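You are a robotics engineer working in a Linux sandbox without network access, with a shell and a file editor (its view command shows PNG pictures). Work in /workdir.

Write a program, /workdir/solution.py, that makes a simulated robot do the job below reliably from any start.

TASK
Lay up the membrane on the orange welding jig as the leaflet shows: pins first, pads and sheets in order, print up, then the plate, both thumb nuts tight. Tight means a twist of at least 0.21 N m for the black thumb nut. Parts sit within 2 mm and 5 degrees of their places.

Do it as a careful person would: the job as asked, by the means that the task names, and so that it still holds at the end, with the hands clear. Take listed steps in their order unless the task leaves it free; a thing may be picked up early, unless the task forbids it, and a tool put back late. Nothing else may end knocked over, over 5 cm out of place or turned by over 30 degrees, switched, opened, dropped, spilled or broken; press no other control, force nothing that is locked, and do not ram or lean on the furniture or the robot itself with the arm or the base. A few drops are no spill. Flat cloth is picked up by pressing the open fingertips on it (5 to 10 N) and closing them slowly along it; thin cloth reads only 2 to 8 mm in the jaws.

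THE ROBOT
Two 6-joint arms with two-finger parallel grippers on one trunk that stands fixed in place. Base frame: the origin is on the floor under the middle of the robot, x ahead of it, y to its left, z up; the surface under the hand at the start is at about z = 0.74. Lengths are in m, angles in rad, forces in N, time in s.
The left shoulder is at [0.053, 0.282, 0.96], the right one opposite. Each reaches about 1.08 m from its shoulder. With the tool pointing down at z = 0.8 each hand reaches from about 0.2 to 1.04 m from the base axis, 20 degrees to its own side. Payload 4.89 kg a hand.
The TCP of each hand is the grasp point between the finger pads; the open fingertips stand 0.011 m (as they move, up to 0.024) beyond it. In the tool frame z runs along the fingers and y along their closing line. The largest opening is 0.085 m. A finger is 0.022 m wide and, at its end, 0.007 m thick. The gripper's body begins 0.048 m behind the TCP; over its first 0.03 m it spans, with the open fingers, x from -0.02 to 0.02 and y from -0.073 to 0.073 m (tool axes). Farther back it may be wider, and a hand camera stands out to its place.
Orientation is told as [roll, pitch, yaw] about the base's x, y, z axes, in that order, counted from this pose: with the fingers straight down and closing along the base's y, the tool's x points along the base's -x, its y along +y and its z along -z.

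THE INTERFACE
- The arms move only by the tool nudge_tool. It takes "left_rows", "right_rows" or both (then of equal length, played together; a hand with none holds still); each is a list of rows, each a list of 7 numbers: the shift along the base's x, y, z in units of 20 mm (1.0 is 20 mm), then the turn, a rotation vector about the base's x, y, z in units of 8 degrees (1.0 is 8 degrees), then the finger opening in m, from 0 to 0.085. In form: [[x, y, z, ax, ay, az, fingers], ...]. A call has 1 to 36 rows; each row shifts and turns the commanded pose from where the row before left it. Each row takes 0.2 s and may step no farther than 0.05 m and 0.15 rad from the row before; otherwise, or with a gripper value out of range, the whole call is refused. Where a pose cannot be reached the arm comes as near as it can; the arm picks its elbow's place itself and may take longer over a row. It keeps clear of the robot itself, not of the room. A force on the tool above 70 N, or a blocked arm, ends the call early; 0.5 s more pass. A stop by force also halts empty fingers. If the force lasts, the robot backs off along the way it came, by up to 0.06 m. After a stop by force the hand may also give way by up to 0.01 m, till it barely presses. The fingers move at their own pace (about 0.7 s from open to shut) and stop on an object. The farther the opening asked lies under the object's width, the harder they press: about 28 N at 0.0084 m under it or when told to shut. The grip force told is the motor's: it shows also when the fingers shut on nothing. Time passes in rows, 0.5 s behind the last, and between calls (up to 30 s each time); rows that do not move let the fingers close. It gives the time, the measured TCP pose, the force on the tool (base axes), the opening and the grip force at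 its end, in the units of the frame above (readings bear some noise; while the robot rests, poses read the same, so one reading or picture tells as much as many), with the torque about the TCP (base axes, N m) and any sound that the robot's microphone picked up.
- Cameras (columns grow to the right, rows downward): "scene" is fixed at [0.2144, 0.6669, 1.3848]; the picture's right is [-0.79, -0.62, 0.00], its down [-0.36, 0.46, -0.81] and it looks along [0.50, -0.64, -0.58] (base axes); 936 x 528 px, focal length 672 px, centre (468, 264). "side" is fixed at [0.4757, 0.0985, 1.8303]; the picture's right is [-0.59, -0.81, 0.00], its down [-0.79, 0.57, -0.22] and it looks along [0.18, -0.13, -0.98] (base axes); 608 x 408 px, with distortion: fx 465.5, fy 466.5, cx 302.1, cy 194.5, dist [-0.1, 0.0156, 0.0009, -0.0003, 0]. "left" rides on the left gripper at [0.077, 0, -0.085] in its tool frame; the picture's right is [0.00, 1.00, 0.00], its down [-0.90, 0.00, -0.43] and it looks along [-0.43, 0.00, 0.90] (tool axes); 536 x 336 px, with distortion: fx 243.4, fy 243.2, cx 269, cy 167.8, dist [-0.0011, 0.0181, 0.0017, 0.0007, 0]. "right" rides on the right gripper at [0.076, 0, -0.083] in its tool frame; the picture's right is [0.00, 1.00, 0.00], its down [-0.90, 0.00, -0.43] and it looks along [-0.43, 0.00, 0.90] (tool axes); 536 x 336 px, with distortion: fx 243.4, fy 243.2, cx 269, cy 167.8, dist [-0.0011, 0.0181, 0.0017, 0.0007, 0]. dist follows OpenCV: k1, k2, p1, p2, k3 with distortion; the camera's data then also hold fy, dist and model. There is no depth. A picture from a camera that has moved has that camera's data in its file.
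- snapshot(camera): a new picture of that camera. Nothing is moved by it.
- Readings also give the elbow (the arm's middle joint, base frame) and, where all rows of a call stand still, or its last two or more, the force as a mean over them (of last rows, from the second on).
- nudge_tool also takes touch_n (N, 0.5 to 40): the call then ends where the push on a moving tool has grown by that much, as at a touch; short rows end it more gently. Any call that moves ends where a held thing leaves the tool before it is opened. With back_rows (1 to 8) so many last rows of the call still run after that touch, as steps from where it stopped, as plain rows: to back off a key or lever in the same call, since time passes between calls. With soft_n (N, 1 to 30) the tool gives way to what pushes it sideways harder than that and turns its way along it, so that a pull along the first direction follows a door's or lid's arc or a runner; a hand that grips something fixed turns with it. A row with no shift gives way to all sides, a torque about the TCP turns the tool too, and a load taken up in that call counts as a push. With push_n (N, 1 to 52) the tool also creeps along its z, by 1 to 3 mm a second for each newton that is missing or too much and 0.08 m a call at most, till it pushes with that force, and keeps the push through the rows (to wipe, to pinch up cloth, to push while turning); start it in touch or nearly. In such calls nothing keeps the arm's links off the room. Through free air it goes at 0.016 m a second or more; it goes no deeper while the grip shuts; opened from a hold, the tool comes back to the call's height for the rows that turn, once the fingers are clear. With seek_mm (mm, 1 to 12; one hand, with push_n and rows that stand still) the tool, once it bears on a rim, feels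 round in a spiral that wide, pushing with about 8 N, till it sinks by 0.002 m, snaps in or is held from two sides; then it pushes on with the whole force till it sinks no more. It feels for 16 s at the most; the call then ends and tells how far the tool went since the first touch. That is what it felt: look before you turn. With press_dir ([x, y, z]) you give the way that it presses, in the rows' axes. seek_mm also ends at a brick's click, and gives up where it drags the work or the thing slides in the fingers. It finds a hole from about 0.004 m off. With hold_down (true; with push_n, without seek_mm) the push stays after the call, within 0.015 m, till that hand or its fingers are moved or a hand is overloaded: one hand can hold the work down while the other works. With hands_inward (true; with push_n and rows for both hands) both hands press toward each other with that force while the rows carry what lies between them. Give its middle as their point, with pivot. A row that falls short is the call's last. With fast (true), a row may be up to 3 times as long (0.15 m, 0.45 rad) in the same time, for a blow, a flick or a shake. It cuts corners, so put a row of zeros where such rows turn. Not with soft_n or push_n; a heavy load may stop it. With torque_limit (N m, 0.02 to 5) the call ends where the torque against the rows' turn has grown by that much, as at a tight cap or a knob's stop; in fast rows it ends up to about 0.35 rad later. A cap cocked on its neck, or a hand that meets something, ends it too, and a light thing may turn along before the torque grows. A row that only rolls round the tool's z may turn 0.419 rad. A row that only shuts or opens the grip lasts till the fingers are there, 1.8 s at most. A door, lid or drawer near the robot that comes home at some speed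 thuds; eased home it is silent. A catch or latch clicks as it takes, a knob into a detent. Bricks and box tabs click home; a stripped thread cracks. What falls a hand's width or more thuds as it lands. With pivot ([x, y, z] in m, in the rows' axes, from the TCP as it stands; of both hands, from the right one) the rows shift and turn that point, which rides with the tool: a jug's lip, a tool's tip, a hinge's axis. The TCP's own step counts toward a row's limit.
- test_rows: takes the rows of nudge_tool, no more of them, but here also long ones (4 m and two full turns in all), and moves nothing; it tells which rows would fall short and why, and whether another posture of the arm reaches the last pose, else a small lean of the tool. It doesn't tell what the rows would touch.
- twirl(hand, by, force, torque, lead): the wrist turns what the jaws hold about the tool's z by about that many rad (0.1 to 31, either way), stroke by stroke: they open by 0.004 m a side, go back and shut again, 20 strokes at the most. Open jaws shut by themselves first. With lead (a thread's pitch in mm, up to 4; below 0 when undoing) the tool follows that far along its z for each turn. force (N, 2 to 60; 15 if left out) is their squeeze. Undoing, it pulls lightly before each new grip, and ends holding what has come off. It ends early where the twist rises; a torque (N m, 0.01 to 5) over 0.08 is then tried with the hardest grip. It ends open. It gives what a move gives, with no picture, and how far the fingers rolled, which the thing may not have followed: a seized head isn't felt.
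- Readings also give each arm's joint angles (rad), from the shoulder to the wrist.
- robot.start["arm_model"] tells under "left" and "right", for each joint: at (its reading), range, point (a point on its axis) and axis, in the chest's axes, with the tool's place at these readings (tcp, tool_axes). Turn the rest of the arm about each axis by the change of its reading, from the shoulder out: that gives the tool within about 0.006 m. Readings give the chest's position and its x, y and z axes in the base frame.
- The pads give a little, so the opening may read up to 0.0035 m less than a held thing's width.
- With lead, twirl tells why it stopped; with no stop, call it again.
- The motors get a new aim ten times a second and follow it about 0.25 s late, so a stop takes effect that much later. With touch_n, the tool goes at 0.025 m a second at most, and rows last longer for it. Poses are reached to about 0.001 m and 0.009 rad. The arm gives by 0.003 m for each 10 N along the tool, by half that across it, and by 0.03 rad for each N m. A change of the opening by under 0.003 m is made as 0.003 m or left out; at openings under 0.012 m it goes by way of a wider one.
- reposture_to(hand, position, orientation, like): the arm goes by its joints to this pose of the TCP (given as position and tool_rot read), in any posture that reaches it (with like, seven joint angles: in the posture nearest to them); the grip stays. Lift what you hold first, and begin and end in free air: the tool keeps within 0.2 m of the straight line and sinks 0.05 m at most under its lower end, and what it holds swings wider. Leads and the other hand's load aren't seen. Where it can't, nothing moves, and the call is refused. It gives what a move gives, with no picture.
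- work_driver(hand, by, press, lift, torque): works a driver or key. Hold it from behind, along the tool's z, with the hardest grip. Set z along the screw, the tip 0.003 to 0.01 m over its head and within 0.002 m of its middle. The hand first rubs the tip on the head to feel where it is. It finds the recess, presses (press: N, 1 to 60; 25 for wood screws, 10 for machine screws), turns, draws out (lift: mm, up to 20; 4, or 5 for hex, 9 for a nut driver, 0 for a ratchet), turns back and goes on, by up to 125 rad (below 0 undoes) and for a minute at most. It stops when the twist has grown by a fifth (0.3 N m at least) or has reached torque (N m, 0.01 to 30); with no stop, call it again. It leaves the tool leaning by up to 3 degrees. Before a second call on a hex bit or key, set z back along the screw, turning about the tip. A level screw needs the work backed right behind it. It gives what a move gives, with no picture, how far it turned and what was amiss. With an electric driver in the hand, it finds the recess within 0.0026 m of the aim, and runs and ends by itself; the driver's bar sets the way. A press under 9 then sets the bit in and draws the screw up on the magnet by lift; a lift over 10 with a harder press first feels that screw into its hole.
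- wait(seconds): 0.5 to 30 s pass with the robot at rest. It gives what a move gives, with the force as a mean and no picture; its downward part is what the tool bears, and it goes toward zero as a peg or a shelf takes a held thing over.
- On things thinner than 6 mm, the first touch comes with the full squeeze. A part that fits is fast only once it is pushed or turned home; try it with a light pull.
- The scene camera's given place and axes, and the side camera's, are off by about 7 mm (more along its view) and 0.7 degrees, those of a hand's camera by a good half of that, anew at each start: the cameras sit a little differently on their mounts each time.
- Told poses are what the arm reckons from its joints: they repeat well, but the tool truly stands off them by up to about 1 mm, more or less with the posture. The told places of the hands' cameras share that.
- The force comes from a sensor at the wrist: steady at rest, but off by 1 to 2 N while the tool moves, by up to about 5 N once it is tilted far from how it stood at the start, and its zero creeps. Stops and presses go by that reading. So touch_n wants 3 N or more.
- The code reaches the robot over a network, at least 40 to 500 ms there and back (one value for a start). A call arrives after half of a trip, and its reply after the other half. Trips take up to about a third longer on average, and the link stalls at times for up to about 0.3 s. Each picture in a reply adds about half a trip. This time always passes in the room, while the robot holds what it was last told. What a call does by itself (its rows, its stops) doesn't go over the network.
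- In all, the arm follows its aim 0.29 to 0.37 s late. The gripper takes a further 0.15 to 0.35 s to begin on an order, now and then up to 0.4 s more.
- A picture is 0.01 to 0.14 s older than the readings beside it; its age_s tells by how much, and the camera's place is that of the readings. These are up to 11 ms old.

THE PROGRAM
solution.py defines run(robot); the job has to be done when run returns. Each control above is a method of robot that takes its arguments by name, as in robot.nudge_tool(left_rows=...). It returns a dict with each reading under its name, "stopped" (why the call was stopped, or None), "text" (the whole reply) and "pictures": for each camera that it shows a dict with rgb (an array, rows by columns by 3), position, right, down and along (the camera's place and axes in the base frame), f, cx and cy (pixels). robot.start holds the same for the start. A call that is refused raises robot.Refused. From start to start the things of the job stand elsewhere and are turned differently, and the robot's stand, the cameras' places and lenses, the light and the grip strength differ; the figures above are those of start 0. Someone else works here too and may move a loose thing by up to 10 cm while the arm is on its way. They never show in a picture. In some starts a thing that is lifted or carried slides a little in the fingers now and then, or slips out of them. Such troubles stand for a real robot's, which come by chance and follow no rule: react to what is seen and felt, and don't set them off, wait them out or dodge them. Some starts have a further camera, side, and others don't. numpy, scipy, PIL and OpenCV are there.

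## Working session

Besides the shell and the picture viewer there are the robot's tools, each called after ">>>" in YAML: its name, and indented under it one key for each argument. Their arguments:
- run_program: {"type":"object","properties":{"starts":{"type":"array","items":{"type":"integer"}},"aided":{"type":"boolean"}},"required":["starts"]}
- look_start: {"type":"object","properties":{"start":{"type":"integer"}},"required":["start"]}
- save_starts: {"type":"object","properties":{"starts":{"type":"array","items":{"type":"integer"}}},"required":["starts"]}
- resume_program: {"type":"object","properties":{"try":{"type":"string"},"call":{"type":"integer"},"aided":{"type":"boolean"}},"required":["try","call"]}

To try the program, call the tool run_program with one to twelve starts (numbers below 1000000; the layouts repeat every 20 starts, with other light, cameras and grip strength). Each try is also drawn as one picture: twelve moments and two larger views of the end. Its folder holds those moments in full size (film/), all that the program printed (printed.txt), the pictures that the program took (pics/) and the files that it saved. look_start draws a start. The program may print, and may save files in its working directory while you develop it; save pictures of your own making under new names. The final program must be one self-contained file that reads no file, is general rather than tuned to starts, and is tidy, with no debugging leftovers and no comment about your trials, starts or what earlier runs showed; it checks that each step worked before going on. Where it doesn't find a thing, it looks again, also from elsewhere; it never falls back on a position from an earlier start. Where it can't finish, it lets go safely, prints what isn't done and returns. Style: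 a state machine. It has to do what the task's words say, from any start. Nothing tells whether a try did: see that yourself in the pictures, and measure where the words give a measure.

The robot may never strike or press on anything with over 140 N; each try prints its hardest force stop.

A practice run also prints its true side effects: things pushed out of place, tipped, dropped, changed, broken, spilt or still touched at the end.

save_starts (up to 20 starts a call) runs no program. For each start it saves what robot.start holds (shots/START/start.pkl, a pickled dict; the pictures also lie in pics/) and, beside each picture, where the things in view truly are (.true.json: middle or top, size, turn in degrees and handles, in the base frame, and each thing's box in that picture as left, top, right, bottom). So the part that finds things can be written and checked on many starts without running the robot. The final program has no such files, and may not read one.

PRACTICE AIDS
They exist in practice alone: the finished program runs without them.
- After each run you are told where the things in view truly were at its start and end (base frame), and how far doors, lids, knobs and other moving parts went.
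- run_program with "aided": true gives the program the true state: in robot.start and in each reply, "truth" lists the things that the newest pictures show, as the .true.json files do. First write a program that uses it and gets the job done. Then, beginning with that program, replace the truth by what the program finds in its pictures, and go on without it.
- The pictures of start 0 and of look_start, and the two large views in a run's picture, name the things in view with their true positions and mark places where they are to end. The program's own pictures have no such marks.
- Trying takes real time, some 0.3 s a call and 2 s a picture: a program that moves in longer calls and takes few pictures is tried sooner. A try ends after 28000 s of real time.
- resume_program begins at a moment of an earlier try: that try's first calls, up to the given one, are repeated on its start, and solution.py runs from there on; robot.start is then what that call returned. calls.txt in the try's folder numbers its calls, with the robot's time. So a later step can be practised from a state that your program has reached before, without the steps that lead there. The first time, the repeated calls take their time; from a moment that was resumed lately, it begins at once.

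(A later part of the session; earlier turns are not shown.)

```bash
cd /workdir; cat dev/src/g_plan.py dev/src/f_arm.py
```

```text
# ---------------------------------------------------------------- planning a grip

@dataclass
class Hold:
    """How a kind of part is held."""
    room: tuple         # by how much the jaws are wider than the part as they come, the roomiest first
    squeeze: float      # by how much they are asked to be narrower than it
    contact: float      # height of the contact over its underside
    depths: tuple       # how far the fingertips go under the contact, when straight and when leaning


HOLDS = {'pin': Hold((0.014, 0.006), 0.006, 0.019, (0.004, 0.008)),
         'nut': Hold((0.015, 0.008), 0.006, 0.012, (0.007, 0.010)),
         'plate': Hold((0.014, 0.008), 0.010, 0.006, (0.004, 0.0045))}
SHEET_HOLD = Hold((0.014, 0.008), 0.004, 0.0, (0.008, 0.008))
LEAST_DEPTH = 0.0036        # the fingertips are chamfered
LEANS = (0.0, 0.2, 0.35, 0.5, 0.65, 0.8, 0.95)
YAWS = degrees(0, 360, 10)


@dataclass(eq=False)
class Plan:
    part: Box
    grip: Pose = None       # the tool in the part's frame
    width: float = None     # of the part between the jaws
    cost: float = 0.0
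    rest: float = None      # the tilt at which the part is set down on the bench, unless it goes onto the jig
    pressing: bool = False  # whether the fingertips have to press on what the part lies on
    way: np.ndarray = field(default_factory=UP.copy)    # from where the fingers come
    arm: Arm = None
    opening: float = None
    start: Pose = None      # of the part
    goal: Pose = None
    held: Pose = None       # the grip as last seen

    @property
    def hold(self):
        return HOLDS.get(self.part.kind, SHEET_HOLD)

    @property
    def tool(self):
        """The tool's pose as it takes the part."""
        return self.start * self.grip


def pinch(width, depth, lean):
    """A tool that shuts along x on the origin, its fingertips this much lower. Its camera is toward y, and uppermost."""
    R = turn((lean, 0, 0)) @ tool_axes(-np.pi / 2)
    slope = max(np.tan(lean), 1e-6)
    chord = (-depth * slope, min(depth / slope, FINGER_WIDTH / np.cos(lean) - depth * slope))
    lowest_corner = np.array([0, -np.mean(chord), -depth])
    return Pose(lowest_corner + FINGER_WIDTH / 2 * R[:, 0] - fingertip(width) * R[:, 2], R)


def pinches(hold, width):
    """Each pinch that may hold a part, with its lean and how much worse it is than the best."""
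    for lean in LEANS:
        full = hold.depths[1 if lean else 0]
        for depth in {max(share * full, LEAST_DEPTH) for share in (1, 0.7, 0.45)}:
            yield pinch(width, depth, lean), lean, 2 * lean + 1.5 * (1 - depth / full)


def layer_grips(part):
    """A layer is taken by its long edges, best with most of it in view of the camera.

    Where one of these edges is higher than the other, the jaws may also stay level.
    """
    width, _, thickness = part.size
    heavy = part.kind == 'plate'
    offsets = np.linspace(-0.08, 0.08, 9) if heavy else np.r_[np.arange(-0.111, 0.11, 0.011), 0.114]
    slope = np.arcsin(part.pose.R[2, 0])
    for roll in (0.0, slope) if 0.1 < abs(slope) < 0.6 else (0.0,):
        middle = Pose(thickness / 2 * UP, turn((0, roll, 0)))
        cosine, sine = np.cos(roll), abs(np.sin(roll))
        plan = Plan(part, width=width * cosine + thickness * sine, way=(part.pose * middle).R[:, 2])
        contact = plan.hold.contact - thickness + (thickness * cosine - width * sine) / 2
        for end, offset in product((0, np.pi), offsets):
            frame = middle * Pose.flat(0, 0, contact, end) * Pose((0, offset, 0))
            cost = 30 * abs(offset) if heavy else 10 * abs(offset - 0.021)
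            cost += 1000 * max(abs(offset) - 0.05, 0) ** 2 + 20 * sine
            for tool, _, penalty in pinches(plan.hold, plan.width):
                yield replace(plan, grip=frame * tool, cost=cost + penalty)
            if part.kind == 'pad':
                yield replace(plan, grip=frame * pinch(plan.width, -0.0012, 0.0), cost=cost + 4, pressing=True)


def round_grips(part, lying):
    """A pin or nut goes onto the jig only from a straight grip; else it is set down, and righted step by step."""
    plan, tilt = Plan(part), part.pose.tilt
    if part.kind == 'nut':
        rests = [rest for rest in (0.0, np.pi / 2, np.pi) if -0.5 < tilt - rest < 2.0]
    else:
        rests = [0.0] if tilt < 0.6 else [0.0, np.pi / 2] if lying else [np.pi / 2]
    manners = [(part.size[0], plan.hold.contact, end, rests) for end in (0, np.pi)[:1 if part.upright else 2]]
    if part.kind == 'pin' and tilt > 1.2:       # between its two ends
        manners += [(part.size[2], part.size[2] / 2, end, [np.pi / 2]) for end in (np.pi / 2, -np.pi / 2)]
    for width, height, end, rests in manners:
        frame = Pose(height * UP).tipped(0 if part.upright else -tilt) * Pose.flat(0, 0, 0, end)
        for tool, lean, penalty in pinches(plan.hold, width):
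            if part.upright and not lean:
                yield replace(plan, grip=frame * tool, width=width, cost=penalty)
            for rest, side in product(rests, (0.0,) if lean else (0.0, -0.007, 0.007)):
                cost = 10 + 6 * rest + penalty + 100 * abs(side) + (width != part.size[0])
                yield replace(plan, grip=frame * tool.shifted((0, side, 0)), width=width, cost=cost, rest=rest)


def starts(part):
    """The poses that a part may be taken to have, each with a penalty: the jaws turn it into line as they shut."""
    if part.kind == 'plate':
        return [(part.pose.nudged((0, 0, abs(cant) * part.size[0] / 2, 0, cant, 0)), 12 * abs(cant))
                for cant in (0.0, -0.04, 0.04, -0.07, 0.07)]
    if part.kind in LAYERS:
        return [(part.pose, 0.0)]
    tilt = 0.0 if part.upright else part.pose.tilt
    skews = (0.0, -0.3, 0.3, -0.6, 0.6, -0.9, 0.9) if tilt > 0.6 else (0.0,)
    hinges = [(yaw, 0.0) for yaw in YAWS] if np.sin(tilt) < 0.1 else [(part.pose.hinge + a, 12 * abs(a)) for a in skews]
    return [(Box.about(part.kind, Pose.flat(*part.middle, hinge).tipped(tilt)).pose, cost) for hinge, cost in hinges]


def slides(part, on_bench):
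    """Ways to slide a layer, each as the point that is pressed and the layer's poses on the way.

    Pressed in the middle it goes straight, and pressed near one end it swings about the other.
    Up on other things it goes only a little way along its length.
    """
    pose, (_, length, thickness) = part.pose, part.size
    for heading in pose.yaw + degrees(90, 450, 30 if on_bench else 180):
        ahead = np.array([np.cos(heading), np.sin(heading), 0.0])
        yield (0, 0, thickness), [pose.shifted(far * ahead) for far in np.arange(0, 0.3 if on_bench else 0.04, 0.005)]
    for end, sense in product((-1, 1), (-1, 1)) if on_bench else ():
        pivot = pose((0, -end * length / 2, 0))
        yield (0, end * 0.095, thickness), [pose.swung(sense * angle * UP, pivot) for angle in degrees(0, 120, 2)]


class Planner:
    """Chooses the arm, the grip and the goal for a part."""

    def __init__(self, bench):
        self.bench = bench
        self.failures = set()   # plans that did not work in this step

    def aloft(self, tool, load=None):
        """The pose, raised until the hand and its load (a Box in the tool's frame, which may sag) are clear."""
        points = hand_solids(tool, 0.02).reshape(-1, 3)
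        if load is not None:
            points = np.vstack([points, tool(load.corners()) - 0.08 * load.size[1] * UP])
        return tool.shifted(max(self.bench.ceiling() - points[:, 2].min(), 0) * UP)

    def cost(self, arm, tool, openings, boxes, way=UP):
        """How awkward it is to come down to a pose and to have these openings there; infinite if it cannot be done."""
        if not arm.reaches(tool):
            return np.inf
        solids = np.vstack([hand_solids(tool, opening) for opening in openings])
        heights = solids[..., 2].min(1) - self.bench.height
        meets_bench = np.any((heights < 0.0005) & (solids[..., 0].max(1) > self.bench.edge - 0.008))
        if meets_bench or not arm.reaches(tool.shifted(max(STUD_SIZE[2] + 0.025 - heights.min(), 0) * UP)):
            return np.inf
        solids = np.vstack([solids, *(hand_solids(tool, openings[0]) + rise * way for rise in (0.02, 0.05))])
        room = gaps(solids, tool.R, boxes) if boxes else np.ones(1)
        if room.min() < 0.0005:
            return np.inf
        wanted = np.array([0.03 if box.kind in ('leaflet', 'wall') else 0.01 for box in boxes])
        spare, _, roll = arm.posture(tool)
        return np.sum(np.maximum(1 - room / wanted, 0) ** 2) + 0.03 * roll ** 2 + 0.3 * max(1 - spare / 0.08, 0)

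    def goals(self, plan):
        """Where the part may go: its free places on the jig, or spots on the bench."""
        part = plan.part
        if plan.rest is None:
            yaws = [0.0] if part.kind in LAYERS else YAWS
            return [plan.arm.jig * Pose.flat(*seat, yaw) for seat in self.bench.seats(part.kind) for yaw in yaws]
        resting = Box.about(part.kind, Pose().tipped(plan.rest))
        part_low = resting.hull()[:, 2].min()
        hand_low = hand_solids(resting.pose * plan.grip, plan.width)[..., 2].min() - 0.001
        low = np.clip(hand_low, part_low - 0.007, part_low)
        yaws = (0.0, np.pi) if plan.rest == np.pi / 2 else YAWS[::3]
        return [Pose.flat(*spot - low * UP, yaw) * resting.pose for spot in self.bench.spots(part) for yaw in yaws]

    def with_start(self, plan):
        """The plan with the least awkward way to take the part."""
        boxes, hull = self.bench.near(plan.part.middle, plan.part), plan.part.hull()
        options = []
        for (start, penalty), (rank, room) in product(starts(plan.part), enumerate(plan.hold.room)):
            tool = start * plan.grip
            opening = round(2 * abs((hull - tool.p) @ tool.R[:, 1]).max() + room, 3)
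            penalty += 0.3 * rank + sum(0.5 * (failure.arm is plan.arm) + 3 * tool.near(failure.tool, 0.005, 0.12)
                                        for failure in self.failures)
            cost = plan.cost + penalty + self.cost(plan.arm, tool, (opening, plan.width), boxes, plan.way)
            options.append(replace(plan, start=start, opening=opening, cost=cost))
        return min(options, key=lambda option: option.cost)

    def with_goal(self, plan):
        """The plan with the least awkward goal."""
        stack = [part for part in self.bench.parts if part.placed and part.kind in LAYERS]
        boxes = self.bench.near(self.bench.jig.p, plan.part, *stack)
        options = [replace(plan, cost=np.inf)]
        for goal in self.goals(plan):
            cost = self.cost(plan.arm, goal * plan.grip, (plan.width + plan.hold.room[-1], plan.width), boxes)
            options.append(replace(plan, goal=goal, cost=plan.cost + cost + 3 * np.linalg.norm(goal.p - plan.start.p)))
        return min(options, key=lambda option: option.cost)

    def plan(self, part, arms):
        """The best plan for one of these arms; its cost is infinite if there is none."""
        lying = self.bench.carries(part) and abs(part.pose.tilt - np.pi / 2) < 0.05
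        grips = layer_grips(part) if part.kind in LAYERS else round_grips(part, lying)
        best = Plan(part, cost=np.inf)
        for grip, arm in product(sorted(grips, key=lambda grip: grip.cost), arms):
            if grip.cost < best.cost:
                plan = self.with_start(replace(grip, arm=arm))
                if plan.cost < best.cost:
                    best = min(best, self.with_goal(plan), key=lambda option: option.cost)
        return best

    def free_slides(self, part):
        """Each slide that meets nothing, with how awkwardly the layer then lies.

        Any layer wants room round it; a sheet on the bench has to end with one end over the front edge.
        """
        boxes, on_bench = self.bench.boxes(part), self.bench.carries(part)
        for point, poses in slides(part, on_bench):
            rooms = [gaps(Box(part.kind, pose).corners()[None], pose.R, boxes) for pose in poses]
            for count, (pose, room) in enumerate(zip(poses, rooms), 1):
                inside = min(pose.p[0], pose(point)[0]) - self.bench.edge
                if np.any(room < np.minimum(rooms[0], 0.004) - 0.001) or inside < 0.03:
                    break
                cost = -min(room.min(), 0.03) + (1e-4 if on_bench else -1e-3) * count
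                if on_bench and part.kind in SHEETS:
                    cost += pose.p[0] + 0.3 * abs(pose.R[1, 1])
                if count > 4:
                    yield cost, point, poses[:count]

    def slide(self, part, arms):
        """The arm, the poses of its shut fingers and the layer's last pose, for the best slide."""
        boxes = self.bench.boxes(part)
        for _, point, poses in sorted(self.free_slides(part), key=lambda option: option[0]):
            for spin, arm in product(degrees(0, 360, 90), arms):
                tools = [Pose(pose(point) + fingertip(0.0) * UP, tool_axes(pose.yaw + spin)) for pose in poses]
                if all(self.cost(arm, tool.shifted(0.003 * UP), (0.0,), boxes) < np.inf for tool in tools[::-1]):
                    return arm, tools, poses[-1]
        raise Trouble(f'the {part.kind} can be neither gripped nor slid')


# ---------------------------------------------------------------- the arms

class Link:
    """Calls the robot and keeps its latest readings."""

    def __init__(self, robot):
        self.robot = robot
        self.reply = robot.start

    def call(self, control, **arguments):
        try:
            reply = getattr(self.robot, control)(**arguments)
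        except self.robot.Refused as refusal:
            raise Trouble(f'{control} was refused: {refusal}')
        if 'time_s' in reply:
            self.reply = reply
        return reply


class Arm:
    """One arm: its readings, its reach, its moves and its camera."""

    def __init__(self, link, name):
        self.link, self.name = link, name
        self.side = 1 if name == 'left' else -1
        self.opening = min(self.width, WIDE_OPEN)
        self.aim = self.pose            # the commanded pose, from which the next rows count
        self.mounting = np.zeros(6)
        self.jig = None                 # the jig's pose as this arm reckons it
        start = link.robot.start
        model = start['arm_model'][name]
        point, across = np.array(model['point']), np.array(model['axis'][1])
        in_plane = point - np.outer(point @ across, across)
        self.shoulder = np.array(start['chest position']) + point[0]
        self.stretch = sum(np.linalg.norm(in_plane[a] - in_plane[b]) for a, b in ((3, 1), (4, 3)))
        self.offset = (point[6] - point[0]) @ across
        self.hand = (model['tcp'] - point[5]) @ model['tool_axes'][2]
        self.wrist = np.sqrt(np.sum((model['tcp'] - point[5]) ** 2) - self.hand ** 2)

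    def reading(self, what):
        return np.array(self.link.reply[f'{self.name}_{what}'], float)

    @property
    def pose(self):
        R = Rotation.from_euler('xyz', self.reading('tool_rot')).as_matrix() @ FINGERS_DOWN
        return Pose(self.reading('position'), R)

    @property
    def width(self):
        return float(self.reading('gripper_width'))

    def posture(self, tool):
        """With the tool at this pose: the reach to spare, the arm's heading and the wrist's roll."""
        wrist = tool.p - self.hand * tool.R[:, 2] - self.shoulder
        radius = max(np.hypot(*wrist[:2]), abs(self.offset) + 1e-3)
        heading = np.arctan2(wrist[1], wrist[0]) - np.arcsin(self.offset / radius)
        across = np.array([-np.sin(heading), np.cos(heading), 0.0])
        ahead = unit(np.cross(tool.R[:, 2], across))
        spare = self.stretch - np.linalg.norm(wrist - self.offset * across - self.wrist * ahead)
        return spare, heading, np.arctan2(-ahead @ tool.R[:, 1], -ahead @ tool.R[:, 0])

    def reaches(self, tool):
        spare, _, roll = self.posture(tool)
        x, y, _ = tool([(0, 0, 0), (0, 0, -self.hand), (0.09, 0, -0.09)]).T     # the TCP, the wrist and the camera
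        return spare > 0.013 and abs(roll) < 2.9 and x.min() > NEAREST_X and np.all(y[:2] * self.side > -0.22)

    def leaning_out(self, tool, pivot):
        """The pose, leaned about a point by as much as it takes to reach it."""
        axis = np.cross(unit((pivot - self.shoulder) * (1, 1, 0)), UP)
        for lean in np.arange(0, 0.9, 0.05):
            leaned = tool.swung(lean * axis, pivot)
            if self.posture(leaned)[0] > 0.014:
                break
        return leaned

    def path(self, poses, step):
        """Poses from one to the next in straight lines, with the wrist inside its range."""
        path = [poses[0]]
        for start, goal in zip(poses, poses[1:]):
            a, b = split_axes(start.R), split_axes(goal.R)
            for angles, pose in ((a, start), (b, goal)):
                heading = self.posture(pose)[1]
                angles[0] = heading + wrap(angles[0] - heading)
            turning = abs(b[0] - a[0]) + np.linalg.norm(b[1:] - a[1:])
            count = int(np.ceil(max(np.linalg.norm(goal.p - start.p) / step, turning / 0.145) - 1e-4))
            for share in np.arange(1, count + 1) / max(count, 1):
                angles = a + share * (b - a)
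                path.append(Pose(start.p + share * (goal.p - start.p), tool_axes(angles[0], angles[1:])))
        return path

    def call(self, control, aim=None, **arguments):
        """Make a call that moves this arm, and follow where its commanded pose has got to."""
        reply = self.link.call(control, **arguments)
        arrived = aim and not reply['stopped'] and aim.near(self.pose, 0.0018, 0.012)
        self.aim = aim.toward(self.pose, 0.3) if arrived else self.pose
        return reply

    def move(self, *poses, opening=None, step=0.04, rest=1, **options):
        """Go through poses and rest for some rows; returns why it was stopped, or None."""
        if opening is not None:
            self.opening = float(np.clip(opening, 0.0, WIDE_OPEN))
        path = self.path([self.aim, *poses], step)
        path += [path[-1]] * rest
        for first in range(0, len(path) - 1, 36):
            part = path[first:first + 37]
            rows = [[*((b.p - a.p) / 0.02).tolist(),
                     *(turn_vector(b.R @ a.R.T) / np.radians(8)).tolist(), self.opening]
                    for a, b in zip(part, part[1:])]
            stopped = self.call('nudge_tool', part[-1], **{f'{self.name}_rows': rows}, **options)['stopped']
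            if stopped:
                return stopped
        return None

    def go(self, *poses, **options):
        """A move through free air."""
        stopped = self.move(*poses, **options)
        if stopped or not self.pose.near(poses[-1], 0.008, 0.05):
            raise Trouble(f'the {self.name} arm was {stopped or "unable to reach its aim"}')

    def settle(self, goal):
        """Go to a pose nearby, as exactly as the steps of the joints allow."""
        for _ in range(4):
            if self.pose.near(goal, 0.0007, 0.006):
                break
            self.go(goal)

    def advance(self, shift, touch):
        """Go by a shift, at last very slowly, or up to a touch; returns how much of the way is left."""
        goal = self.aim.shifted(shift)
        ends = [goal.shifted(-left * unit(shift)) for left in np.linspace(0.009, 0, 8) if left < np.linalg.norm(shift)]
        self.move(*ends, step=0.003, touch_n=touch)
        return (goal.p - self.pose.p) @ unit(shift)

    def lower(self, z, touch):
        """Go straight down to a height, or to a touch; returns how far above that height it ended."""
        return self.advance(min(z - self.aim.p[2], -1e-4) * UP, touch)

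    def jaws(self, opening):
        self.move(opening=opening, rest=3)

    def look(self, opening=None):
        """A picture, blind where the fingers are, or where they would be at this opening."""
        picture = self.link.call('snapshot', camera=self.name)['pictures'][self.name]
        return View(picture, self.pose, opening or self.width, self.mounting)
```

```bash
cd /workdir; cat dev/src/a_head.py dev/src/e_bench.py; cat dev/debug.py dev/inj1.py dev/inj2.py
```

```text
"""Lay up the membrane stack on the welding jig.

A state machine (class Job) finds the jig, calibrates both hand cameras on it, surveys the
bench and then works through the leaflet: three pins, pad, green, yellow, white and blue
sheet, pad, plate and two thumb nuts.  Lengths are in m, angles in rad, forces in N.
"""
from copy import copy
from dataclasses import dataclass, field, replace
from functools import lru_cache
from itertools import islice, product

import cv2
import numpy as np
from scipy import ndimage
from scipy.spatial.transform import Rotation

BENCH = 0.74                        # height of the bench as told; refined by touch

# The jig, in its own frame: origin on the bench under its middle, y along the bed.
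BASE_SIZE = (0.110, 0.290, 0.012)
BED_SIZE = (0.044, 0.250, 0.028)
BUSHINGS = ((0.0, -0.082), (0.012, 0.082), (-0.012, 0.082))
STUDS = ((0.0, 0.108), (0.0, -0.108))
STUD_SIZE = (0.008, 0.008, 0.059)
SCREWS = ((0.045, 0.135), (-0.045, 0.135), (0.045, -0.135), (-0.045, -0.135))
SCREW_RADIUS = 0.0037
LABEL = (-0.040, 0.0164, 0.121)     # its middle's x, its width and its length
PIN_SEAT = 0.016                    # height of a seated pin's foot

# The parts. Each has its origin in the middle of its underside and lies as it will on the jig.
SIZES = {'pin': (0.010, 0.010, 0.029), 'nut': (0.030, 0.030, 0.017),
         'pad': (0.050, 0.250, 0.003), 'plate': (0.050, 0.250, 0.008),
         'green': (0.050, 0.250, 0.001), 'yellow': (0.050, 0.250, 0.001),
         'white': (0.050, 0.250, 0.001), 'blue': (0.050, 0.250, 0.001)}
LEAFLET = ('pin', 'pin', 'pin', 'pad', 'green', 'yellow', 'white', 'blue', 'pad', 'plate', 'nut', 'nut')
SHEETS = ('green', 'yellow', 'blue', 'white')
LAYERS = ('pad', *SHEETS, 'plate')
PROFILES = {'pin': ((0.005, 0.0), (0.005, 0.0225), (0.0045, 0.025), (0.0027, 0.029)),      # radius and height
            'nut': ((0.009, 0.0), (0.0145, 0.005), (0.0145, 0.017))}
NUT_LEAN = 0.75                     # at which a nut rests on its boss and its rim
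PIN_TIP_RADIUS, BORE_RADIUS = 0.003, 0.004
PIN_HOLE_RADIUS, STUD_HOLE_RADIUS = 0.0056, 0.0052

# What else stands on the bench.
RACK_HEIGHT, RACK_BARS, RACK_OVERHANG = 0.028, (-0.075, 0.0, 0.075), 0.042
HOLDER_SIZE = (0.030, 0.126, 0.010)
BOARD_SIZE, BOARD_SLOPE = (0.330, 0.420, 0.004), 0.95       # the leaflet's sloping board

# Colours as log(red / green) and log(blue / green).
HUES = {'mat': (-0.42, -0.18), 'grey': (0.0, -0.02), 'jig': (0.60, -0.33), 'pad': (0.80, -0.20),
        'green': (-0.83, -0.30), 'yellow': (0.15, -0.94), 'blue': (-0.65, 0.55)}

UP = np.array([0.0, 0.0, 1.0])
FINGERS_DOWN = np.diag([-1.0, 1.0, -1.0])
WIDE_OPEN, FINGER_WIDTH = 0.085, 0.022
NEAREST_X = 0.19                    # a hand keeps this far in front of the trunk


class Trouble(Exception):
    """A step did not work."""


# ---------------------------------------------------------------- geometry

def turn(vector):
    return Rotation.from_rotvec(vector).as_matrix()


def turn_vector(matrix):
    return Rotation.from_matrix(matrix).as_rotvec()


def unit(vector):
    return vector / np.linalg.norm(vector, axis=-1, keepdims=True)


def wrap(angle, period=2 * np.pi):
    return (angle + period / 2) % period - period / 2


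class Pose:
    """A place p and axes R; calling it maps points from its own frame."""

    def __init__(self, p=(0, 0, 0), R=None):
        self.p = np.array(p, float)
        self.R = np.eye(3) if R is None else R

    @classmethod
    def flat(cls, x, y, z, yaw=0.0):
        return cls((x, y, z), turn(yaw * UP))

    def __call__(self, points):
        return np.asarray(points, float) @ self.R.T + self.p

    def __mul__(self, other):
        return Pose(self(other.p), self.R @ other.R)

    def inverse(self):
        return Pose(-self.R.T @ self.p, self.R.T)

    def shifted(self, shift):
        return Pose(self.p + shift, self.R)

    def nudged(self, step):
        """Shifted by step[:3] and turned by step[3:], both in its own axes."""
        return self * Pose(step[:3], turn(step[3:6]))

    def swung(self, vector, pivot):
        """Turned by a rotation vector about a point."""
        return Pose(pivot, turn(vector)) * self.shifted(-pivot)

    def tipped(self, angle):
        return self * Pose(R=turn((angle, 0, 0)))

    def toward(self, other, share):
        return Pose(self.p + share * (other.p - self.p), self.R @ turn(share * turn_vector(self.R.T @ other.R)))

    def near(self, other, distance, angle):
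        return np.linalg.norm(other.p - self.p) < distance and np.linalg.norm(turn_vector(self.R.T @ other.R)) < angle

    @property
    def yaw(self):
        return np.arctan2(-self.R[0, 1], self.R[1, 1])

    @property
    def tilt(self):
        return np.arccos(np.clip(self.R[2, 2], -1, 1))

    @property
    def hinge(self):
        """The yaw of a level frame that has this pose's z axis once it is tipped by the tilt."""
        return np.arctan2(self.R[0, 2], -self.R[1, 2])


def tool_axes(yaw, lean=(0.0, 0.0)):
    """Fingers down, turned by yaw, then leaned by a level rotation vector."""
    return turn([lean[0], lean[1], 0.0]) @ turn(yaw * UP) @ FINGERS_DOWN


def split_axes(R):
    """The inverse of tool_axes: [yaw, lean x, lean y]."""
    axis = np.cross(-UP, R[:, 2])
    sine = np.linalg.norm(axis)
    lean = axis * (np.arctan2(sine, -R[2, 2]) / sine) if sine > 1e-9 else np.zeros(3)
    return np.array([Pose(R=turn(-lean) @ R).yaw, lean[0], lean[1]])


def corners(x, y, z):
    return np.array([(a, b, c) for a in x for b in y for c in z], float)


def discs(*profile):
    """Points on level circles about the z axis, each given by its radius and its height."""
    angles = np.arange(16) * np.pi / 8
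    return np.array([(radius * np.cos(a), radius * np.sin(a), z) for radius, z in profile for a in angles])


@dataclass(eq=False)
class Box:
    """A box that stands on the origin of its pose: a part, or something to keep clear of."""
    kind: str
    pose: Pose
    size: tuple = None
    placed: bool = False

    def __post_init__(self):
        self.size = np.array(SIZES[self.kind] if self.size is None else self.size, float)

    @classmethod
    def about(cls, kind, middle):
        return cls(kind, middle * Pose((0, 0, -SIZES[kind][2] / 2)))

    @property
    def middle(self):
        return self.pose(self.size * UP / 2)

    @property
    def top(self):
        return self.corners()[:, 2].max()

    @property
    def upright(self):
        return self.pose.tilt < 0.1

    def corners(self, margin=0.0):
        x, y, z = self.size / (2, 2, 1) + margin
        return self.pose(corners((-x, x), (-y, y), (0.0, z)))

    def hull(self):
        """Points that span its shape."""
        return self.pose(discs((0, 0), *PROFILES[self.kind])) if self.kind in PROFILES else self.corners()

    def coincides(self, other):
        """Whether two parts can only be sightings of the same thing."""
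        if self.kind in LAYERS:
            alike = self.kind == other.kind or {self.kind, other.kind} == {'white', 'plate'}
            return alike and not other.placed and other.covers(self.middle)
        distance = np.linalg.norm((self.middle - other.middle) * (1, 1, self.kind != other.kind))
        return other.kind in PROFILES and distance < 0.42 * (self.size[0] + other.size[0])

    def covers(self, points, margin=0.0):
        """Whether points lie over it."""
        plan = self.pose.inverse()(np.asarray(points) * (1, 1, 0) + self.middle * UP)[..., :2]
        return np.all(abs(plan) < self.size[:2] / 2 + margin, -1)


def fingertip(opening):
    """How far the fingertips stand beyond the TCP."""
    return np.interp(opening, [0.01, 0.02, 0.03, 0.05, 0.066, 0.085],
                     [0.0243, 0.0241, 0.0237, 0.0211, 0.0172, 0.011])


@lru_cache
def hand_pieces(opening):
    """The gripper as convex pieces in the tool frame, each given by 8 corners."""
    tip, y = fingertip(opening), opening / 2

    def piece(near, far):
        return np.vstack([corners((-x, x), ys, (z,)) for x, ys, z in (near, far)])

    finger = [piece((0.011, (y, y + 0.007), tip), (0.011, (y, y + 0.008), tip - 0.038)),
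              piece((0.008, (y, y + 0.011), tip - 0.007), (0.008, (y, y + 0.018), tip - 0.036)),
              piece((0.015, (y + 0.002, y + 0.018), tip - 0.036),
                    (0.020, (0.6 * y, y + 0.036), tip - 0.062)),
              piece((0.020, (0.6 * y, y + 0.036), tip - 0.062), (0.020, (0.0, 0.070), -0.078))]
    palm = piece((0.020, (-0.03, 0.03), -0.048), (0.038, (-0.04, 0.04), -0.078))
    return np.array(finger + [p * (1, -1, 1) for p in finger] + [palm])


UPPER_HAND = np.array([corners((0.030, 0.100), (-0.030, 0.030), (-0.125, -0.066)),      # the camera
                       corners((-0.045, 0.045), (-0.050, 0.050), (-0.140, -0.078)),
                       corners((-0.060, 0.060), (-0.060, 0.060), (-0.300, -0.140))])


def hand_solids(tool, opening):
    return tool(np.vstack([hand_pieces(opening), UPPER_HAND]))


def gaps(solids, axes, boxes):
    """For each box, at least how far it is from convex solids whose edges run near these axes."""
    own = np.array([box.pose.R.T for box in boxes])
    crossed = np.cross(own[:, :, None], axes.T).reshape(-1, 9, 3)
    lines = unit(np.concatenate([own, np.broadcast_to(axes.T, own.shape), crossed + 1e-6 * UP], 1))
    middle = np.einsum('blk,bk->bl', lines, [box.middle for box in boxes])
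    half = np.einsum('blk,bk->bl', abs(lines @ own.transpose(0, 2, 1)), [box.size / 2 for box in boxes])
    along = (solids @ lines.reshape(-1, 3).T).reshape(*solids.shape[:2], *middle.shape) - middle
    return (np.maximum(along.min(1), -along.max(1)) - half).max(2).min(0)


SURE_SCORE = 1.0        # for a new find: its pattern's score and its fit's together
FAIR_SCORE = 0.8        # the same, for a part that is hard to find
LEAST_SCORE = 0.38      # for the fit of a part where it is expected


class Bench:
    """What is known of the bench: the fixed things and the parts, each as a Box."""

    def __init__(self, jig):
        self.jig, self.height = jig, jig.p[2]
        self.fixed = [Box('jig', jig, BASE_SIZE), Box('jig', jig, BED_SIZE)]
        self.fixed += [Box('stud', jig * Pose((x, y, 0)), STUD_SIZE) for x, y in STUDS]
        self.edge = -np.inf     # x of its front edge, which is felt only if a part has to be slid
        self.parts = []
        self.doubts = []        # finds that a second look did not bear out
        self.whole = (jig.p[:2] + (0.075, 0), (0.345, 0.44))
        self.first_views, self.first_parts = [], []     # the bench as it was found

    def boxes(self, *but):
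        """Everything but these boxes and kinds."""
        return [box for box in self.fixed + self.parts if box not in but and box.kind not in but]

    def near(self, point, *but):
        """What a hand at work near a point might meet."""
        return [box for box in self.boxes(*but) if np.linalg.norm(box.middle - point) < 0.2 + max(box.size)]

    def supports(self):
        return [box for box in self.fixed + self.parts if box.kind in ('jig', 'holder', *LAYERS)]

    def of_kind(self, kind):
        return [box for box in self.fixed + self.parts if box.kind == kind and not box.placed]

    def missing(self, kind):
        return LEAFLET.count(kind) - sum(part.kind == kind for part in self.parts)

    def undisturbed(self, part):
        return any(map(part.coincides, self.first_parts))

    def ceiling(self):
        """A height that is clear of all but the leaflet."""
        return max(box.top for box in self.boxes('leaflet', 'wall')) + 0.012

    def forget(self, part):
        self.parts = [other for other in self.parts if other is not part]

    def update(self, views, area, wanted, least):
        """Check the loose parts against views of an area, and look for those missing.

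        The wanted kind may have fallen, and a find of it counts from the least score on.
        """
        if not self.of_kind('leaflet'):
            self.fixed += find_leaflet(views, area, self.height)
        if not self.of_kind('holder'):
            self.fixed += find_holder(views, area, self.height)
        for part in self.parts:
            inside = np.all(abs(part.middle[:2] - area[0]) < area[1])
            if inside and not part.placed and sum(view.shows(part.middle) for view in views) > 1:
                self.confirm(views, part)
        for kind in (*LAYERS, 'nut', 'pin'):
            if kind == 'nut' and not self.first_views:
                self.add_racks()
            if self.missing(kind):
                scans = (Scan, FallScan) if self.first_views and kind == wanted else (Scan,)
                guesses = [guess for scan in scans for guess in scan(self, views, area, kind).guesses()]
                self.choose_among(views, guesses, least if kind == wanted else SURE_SCORE)
        if not self.first_views:
            self.first_views, self.first_parts = views, [copy(part) for part in self.parts]

    def choose_among(self, views, guesses, least):
        """Take up the best of some guesses, each a score and a Box, for parts that are missing."""
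        guesses = [(score + self.refit(views, part), part) for score, part in guesses]
        guesses.sort(key=lambda guess: 0.3 * sum(map(guess[1].coincides, self.doubts)) - guess[0])
        for score, part in guesses:
            if score > least and self.missing(part.kind) and not any(map(part.coincides, self.parts)):
                self.parts.append(part)

    def confirm(self, views, part):
        """Correct a part's pose from views, or forget it if they do not show it."""
        shown = self.refit(views, part) > LEAST_SCORE
        if not shown:
            self.forget(part)
            self.doubts.append(part)
        return shown

    def refit(self, views, part):
        """Give a part the pose that agrees best with the views and with what it can rest on; returns the score."""
        if part.kind == 'pin' and part.pose.tilt > 0.6:     # it is hard to tell from grey things beside it
            beside = [box for box in self.near(part.middle, part, 'jig', 'wall')
                      if box.kind == 'rack' or not (box.covers(part.middle) or part.coincides(box))]
            views = [view.without(beside) for view in views if view.shows(part.middle)]
        best = -np.inf
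        for score, pose in refit(views, part):
            guess = Box(part.kind, pose)
            score -= 50 * self.bed_down(guess)
            if score > best:
                best, part.pose = score, guess.pose
        return best

    def carries(self, part):
        """Whether a part touches the bench itself."""
        return part.hull()[:, 2].min() < self.height + 0.002

    def ground(self, points):
        """The height of what is under each of these points."""
        return np.max([np.where(box.covers(points, -0.002), box.top, self.height)
                       for box in self.boxes(*PROFILES, 'leaflet', 'wall')], 0)

    def bed_down(self, part):
        """Bring a pin or nut that nearly rests to rest; returns how far a part floats or is sunk into the bench."""
        if part.kind in LAYERS:
            return max(self.height - part.corners()[:, 2].min() - 0.003, 0)
        propped = self.ground(part.hull()).max() > self.ground(part.middle)
        for tilt in (0, np.pi) if part.kind == 'nut' else (np.pi / 2,):
            if abs(part.pose.tilt - tilt) < (0.15 if propped else 0.35):
                part.pose = Box.about(part.kind, Pose.flat(*part.middle, part.pose.hinge).tipped(tilt)).pose
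        tip = part.pose(part.size * UP)
        for bushing in self.jig([(*xy, BED_SIZE[2] - 0.005) for xy in BUSHINGS]) if part.kind == 'pin' else ():
            if 0.0035 < np.hypot(*(tip - bushing)[:2]) < 0.012 and 0.024 < (tip - bushing)[2] < 0.032:
                axis = unit(tip - bushing)      # it is cocked in the bushing's mouth
                part.pose = Pose(tip - part.size[2] * axis, turn(np.cross(UP, axis)))
        hull = part.hull()
        gap = np.min(hull[:, 2] - self.ground(hull))
        if part.pose.tilt > 0.6 and abs(gap) < 0.005:
            part.pose = part.pose.shifted(-gap * UP)
        return max(gap - 0.003, self.height - hull[:, 2].min() - 0.003, 0)

    def add_racks(self):
        """A rack stands under each row of sheets: three bars on two low rails."""
        left = [part for part in self.parts if part.kind in LAYERS and part.kind != 'plate']
        while left:
            row = [part for part in left if abs(left[0].pose.inverse()(part.pose.p)[1]) < 0.1]
            left = [part for part in left if part not in row]
            middle = np.mean([part.pose.p for part in row], 0)
            frame = Pose.flat(*middle[:2], self.height, row[0].pose.yaw)
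            half = max(abs(frame.inverse()(part.pose.p)[0]) for part in row) + RACK_OVERHANG
            self.fixed += [Box('rack', frame * Pose((0, y, 0)), (2 * half, 0.015, RACK_HEIGHT)) for y in RACK_BARS]
            self.fixed += [Box('rack', frame * Pose((x * (half - 0.008), 0, 0)), (0.017, 0.16, 0.005)) for x in (-1, 1)]

    def seats(self, kind):
        """The free places for a part of this kind, as points in the jig's frame."""
        placed = [part for part in self.parts if part.placed]
        stack = BED_SIZE[2] + sum(part.size[2] for part in placed if part.kind in LAYERS)
        if kind in LAYERS:
            return [np.array([0, 0, stack])]
        points = [np.r_[xy, PIN_SEAT] for xy in BUSHINGS] if kind == 'pin' else [np.r_[xy, stack] for xy in STUDS]
        return [point for point in points
                if not any(part.kind == kind and part.covers(self.jig(point)) for part in placed)]

    def seat_under(self, part):
        """The free place that a part has found by itself, though it may not be right down; or None."""
        pose = self.jig.inverse() * part.pose
        turned = abs(pose.yaw) * part.size[1] / 2 if part.kind in LAYERS else 0.0
        for seat in self.seats(part.kind):
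            if np.hypot(*(pose.p - seat)[:2]) + turned < 0.0035 and pose.p[2] < seat[2] + 0.016 and part.upright:
                return seat
        return None

    def spots(self, part):
        """Free places on the bench in front of the jig, where either hand gets at a part."""
        points = [self.jig.p + (x, y, 0) for x in (-0.13, -0.16, -0.11, -0.19) for y in (0, 0.04, -0.04, 0.08, -0.08)]
        boxes = self.boxes(part)
        room = [min(gaps(Box(part.kind, Pose(point)).corners()[None], np.eye(3), boxes).min(), 0.05) for point in points]
        return [points[k] for k in np.argsort(-np.round(room, 2), kind='stable')[:5] if room[k] > 0.008]


# ======== dev only
import pickle, traceback, time as _time
_LOG=open('log.txt','w'); _SH=[]; _ST={'state':'','truth':[],'job':None}; _VERBOSE=True; _DROP={'rate':0,'left':None,'rng':None,'n':0}
np.set_printoptions(precision=4,suppress=True,linewidth=200)
def _log(*a): _print(*a,file=_LOG); _LOG.flush()
_print=print
_call=Link.call
def _inject(self,k):
    job=_ST['job']; key=[a for a in k if a.endswith('rows')]
    if not (job and job.holding and _DROP['left'] is not None and key) or 'seek_mm' in k or 'push_n' in k: return None
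    rows=k[key[0]]; moving=[i for i,r in enumerate(rows) if np.abs(r[:6]).max()>1e-6]
    w=0.3 if 'touch_n' in k else 1.0
    if len(moving)*w<=_DROP['left']: _DROP['left']-=len(moving)*w; return None
    i=moving[int(_DROP['left']/w)]; _DROP['left']=None; o=rows[0][6]; wide=job.plan.width+0.008
    _call(self,'nudge_tool',**{key[0]:rows[:i+1]+[[0]*6+[o]]})
    _call(self,'nudge_tool',**{key[0]:[[0]*6+[wide]]*3})
    r=_call(self,'nudge_tool',**{key[0]:[[0]*6+[o]]*2}); r['stopped']='INJECTED DROP'; _DROP['n']+=1
    _log('!! INJECT',job.plan.part.kind,'at',job.held_pose().p.round(3)); return r
def _dcall(self,control,**k):
    r=(_inject(self,k) if control=='nudge_tool' else None) or _call(self,control,**k)
    if r.get('truth'): _ST['truth']=r['truth']
    if control!='snapshot':
        h='left' if 'left_rows' in k or k.get('hand')=='left' else 'right'
        extra=[l for l in r['text'].split('\n') if not l.startswith(('left_','right_','chest','time_s','truth')) and 'joints allow' not in l]
        opts={a:b for a,b in k.items() if not a.endswith('rows')}
        if opts or extra or _VERBOSE: _log(f"   {r['time_s']:.0f} {h[0]} {control} n={len(k.get(h+'_rows',[]))} {opts} p={r[h+'_position']} rot={r[h+'_tool_rot']} F={r[h+'_wrist_force']} T={r[h+'_wrist_torque']} w={r[h+'_gripper_width']} {r[h+'_gripper_force']} {' | '.join(extra)[:330]}")
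    else: _ST['pic']=r['pictures'][k['camera']]
    return r
Link.call=_dcall
_look=Arm.look
def _dlook(self,*a):
    v=_look(self,*a); p=dict(_ST['pic']); p['rgb']=cv2.imencode('.png',p['rgb'])[1]; job=_ST['job']
    held=job.plan.held if job.holding else None
    _SH.append(dict(pic=p,tag=_ST['state'],hand=self.name,tool=(v.tool.p,v.tool.R),w=v.opening,truth=self.link.reply.get('truth') or [],t=self.link.reply['time_s'],mount=self.mounting.copy(),step=job.step,held=held and (held.p,held.R),parts=job.bench and [(b.kind,b.pose.p,b.pose.R,b.placed) for b in job.bench.parts]))
    _log(f"   look #{len(_SH)-1}")
    return v
Arm.look=_dlook
def _near(kind,p):
    T=[t for t in _ST['truth'] if kind in t['name'] and (kind=='pin')==('register' in t['name'])]
    if not T: return ''
    t=min(T,key=lambda t:np.linalg.norm(p-t['centre'])); return f"truth {t['centre']} yaw {t['yaw']} tilt {t['tilt']} err {((p-t['centre'])*1000).round(1)}"
def _part(p): return f"{p.kind} {p.middle.round(4)} tilt {np.degrees(p.pose.tilt):.0f} yaw {np.degrees(p.pose.yaw if p.kind in LAYERS else p.pose.hinge):.0f}"
def _desc(p):
    if p.grip is None: return f"{_part(p.part)} NO GRIP {_near(p.part.kind,p.part.middle)}"
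    t=p.start*p.grip; g=p.goal*p.grip
    return f"{_part(p.part)} {p.arm.name} c{p.cost:.1f} o{p.opening:.3f}{' PRESS' if p.pressing else ''} g{(p.grip.p*1000).round()} ang{np.degrees(split_axes(t.R)).round()} -> {'seat' if p.rest is None else f'rest{p.rest:.1f}'} {p.goal.p.round(3)} ang{np.degrees(split_axes(g.R)).round()} {_near(p.part.kind,p.part.middle)}"
_refit=Bench.refit
def _drefit(self,views,part):
    a=_part(part); s=_refit(self,views,part); _ST['refit']=f"{a} -> {_part(part)} score {s:.2f}"; return s
Bench.refit=_drefit
_confirm=Bench.confirm
def _dconfirm(self,views,part):
    ok=_confirm(self,views,part)
    if not ok or _ST['state']=='inspect': _log('   confirm',ok,len(views),_ST['refit'],_near(part.kind,part.middle))
    return ok
Bench.confirm=_dconfirm
for _f in ('fit_held_layer','fit_nut'):
    def _w(f):
        def g(*a): _ST['fit']=r=f(*a); return r
        return g
    globals()[_f]=_w(globals()[_f])
_lag=Job.look_at_grip
def _dlag(self):
    before=self.plan.held; _ST['fit']=None; _lag(self); s=_ST['fit']
    if s:
        d=before*self.plan.arm.pose.inverse()*s.pose
        _log(f"   inhand share {s.share:.2f} n {s.count} d {(d.p*1000).round(1)} rot {np.degrees(turn_vector(d.R)).round(2)} {_near(self.plan.part.kind,Box(self.plan.part.kind,s.pose).middle)}")
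Job.look_at_grip=_dlag
_feel=Job.feel
def _dfeel(self,*a,**k):
    h=_feel(self,*a,**k); _log(f"   feel {_ST['state']} {LEAFLET[self.step]} {h*1000:.1f}"); return h
Job.feel=_dfeel
def _wrap(name):
    f=getattr(Job,name)
    def g(self):
        _ST['state']=name; _ST['job']=self; t=_time.process_time(); _log(f"== {self.link.reply['time_s']:.0f} step {self.step} {name}")
        try: r=f(self)
        except Trouble as e:
            _log('!! TROUBLE',name,e)
            if name=='choose': _log('   parts',[_part(p)+' '+_near(p.kind,p.middle) for p in self.bench.of_kind(LEAFLET[self.step])])
            raise
        except Exception: _log('!! EXC',traceback.format_exc()); raise
        if name=='pick' and _DROP['rate']:
            kind=self.plan.part.kind; rate=_DROP['rate'].get(kind,_DROP['rate'].get('sheet',0)) if self.tries<3 else 0
            _DROP['left']=_DROP['rng'].uniform(0.5,{'pin':16,'nut':18,'plate':18}.get(kind,26)) if _DROP['rng'].random()<rate else None
        if name in('choose','inspect') and self.plan and r.__name__!='finish': _log('   plan',_desc(self.plan),f'cpu {_time.process_time()-t:.1f}')
        if name=='slide': _log('   slid to',_part(self.plan.part),'edge',round(self.bench.edge,3))
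        if name=='calibrate': _log('   cal',[(a.jig.p,round(np.degrees(a.jig.yaw),2),(a.mounting*1000).round(1)) for a in self.arms])
        if name in('survey','search'): _log('   parts',[_part(p)+(' '+_near(p.kind,p.middle) if name=='search' else '') for p in self.bench.parts if not p.placed and (name=='survey' or not self.bench.undisturbed(p))],'missing',[k for k in SIZES if self.bench.missing(k)],f'cpu {_time.process_time()-t:.1f}')
        return r
    g.__name__=name; setattr(Job,name,g)
for _n in 'find_jig calibrate survey search choose find_edge slide inspect pick set_down insert_pin check_pin carry_layer lay_layer check_layer start_nut tighten check_nut next_step recover put_back release finish'.split(): _wrap(_n)
def print(*a,**k):
    if k or not str(a[0]).startswith('Step'): _print(f"[{_ST['job'].step}]",*(str(x)[:110] for x in a),**k)
def run(robot):
    job=Job(robot); _DROP['rng']=np.random.default_rng(int(robot.start['pictures']['scene']['rgb'].astype(int).sum())%100000)
    try: job.run()
    finally:
        pickle.dump(dict(shots=_SH,jigs={a.name:(a.jig.p,a.jig.R) for a in job.arms if a.jig}),open('data.pkl','wb'))
        _print('steps',job.step,'t',round(job.link.reply['time_s']),'cpu',round(_time.process_time()),'injected',_DROP['n'])
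_DROP['rate']={'pin':0.2,'nut':0.4,'plate':0.4,'pad':0.35,'sheet':0.4}

# forced drops of layers beside the jig; ends before the nuts
_carry_layer=Job.carry_layer
def carry_layer(self):
    plan=self.plan; rng=_DROP['rng']; kind=plan.part.kind
    if self.tries<2 and rng.random()<{'plate':1.0,'pad':0.7}.get(kind,0.45):
        x=-rng.uniform(0.04,0.11) if kind in SHEETS or rng.random()<0.5 else rng.uniform(0.04,0.085)
        pose=Pose.flat(x,rng.uniform(-.07,.07),0.075,rng.uniform(-.15,.15)); tool=plan.arm.jig*pose*plan.held
        if plan.arm.reaches(tool):
            self.carry(tool); plan.arm.go(tool); o=plan.arm.opening
            plan.arm.jaws(plan.width+0.008); plan.arm.jaws(o); _DROP['n']+=1
            _log('!! INJECT',kind,'at',pose.p.round(3)); raise Trouble('forced drop')
    return _carry_layer(self)
Job.carry_layer=carry_layer
_choose=Job.choose
def choose(self): return self.finish if self.step==10 else _choose(self)
Job.choose=choose
```

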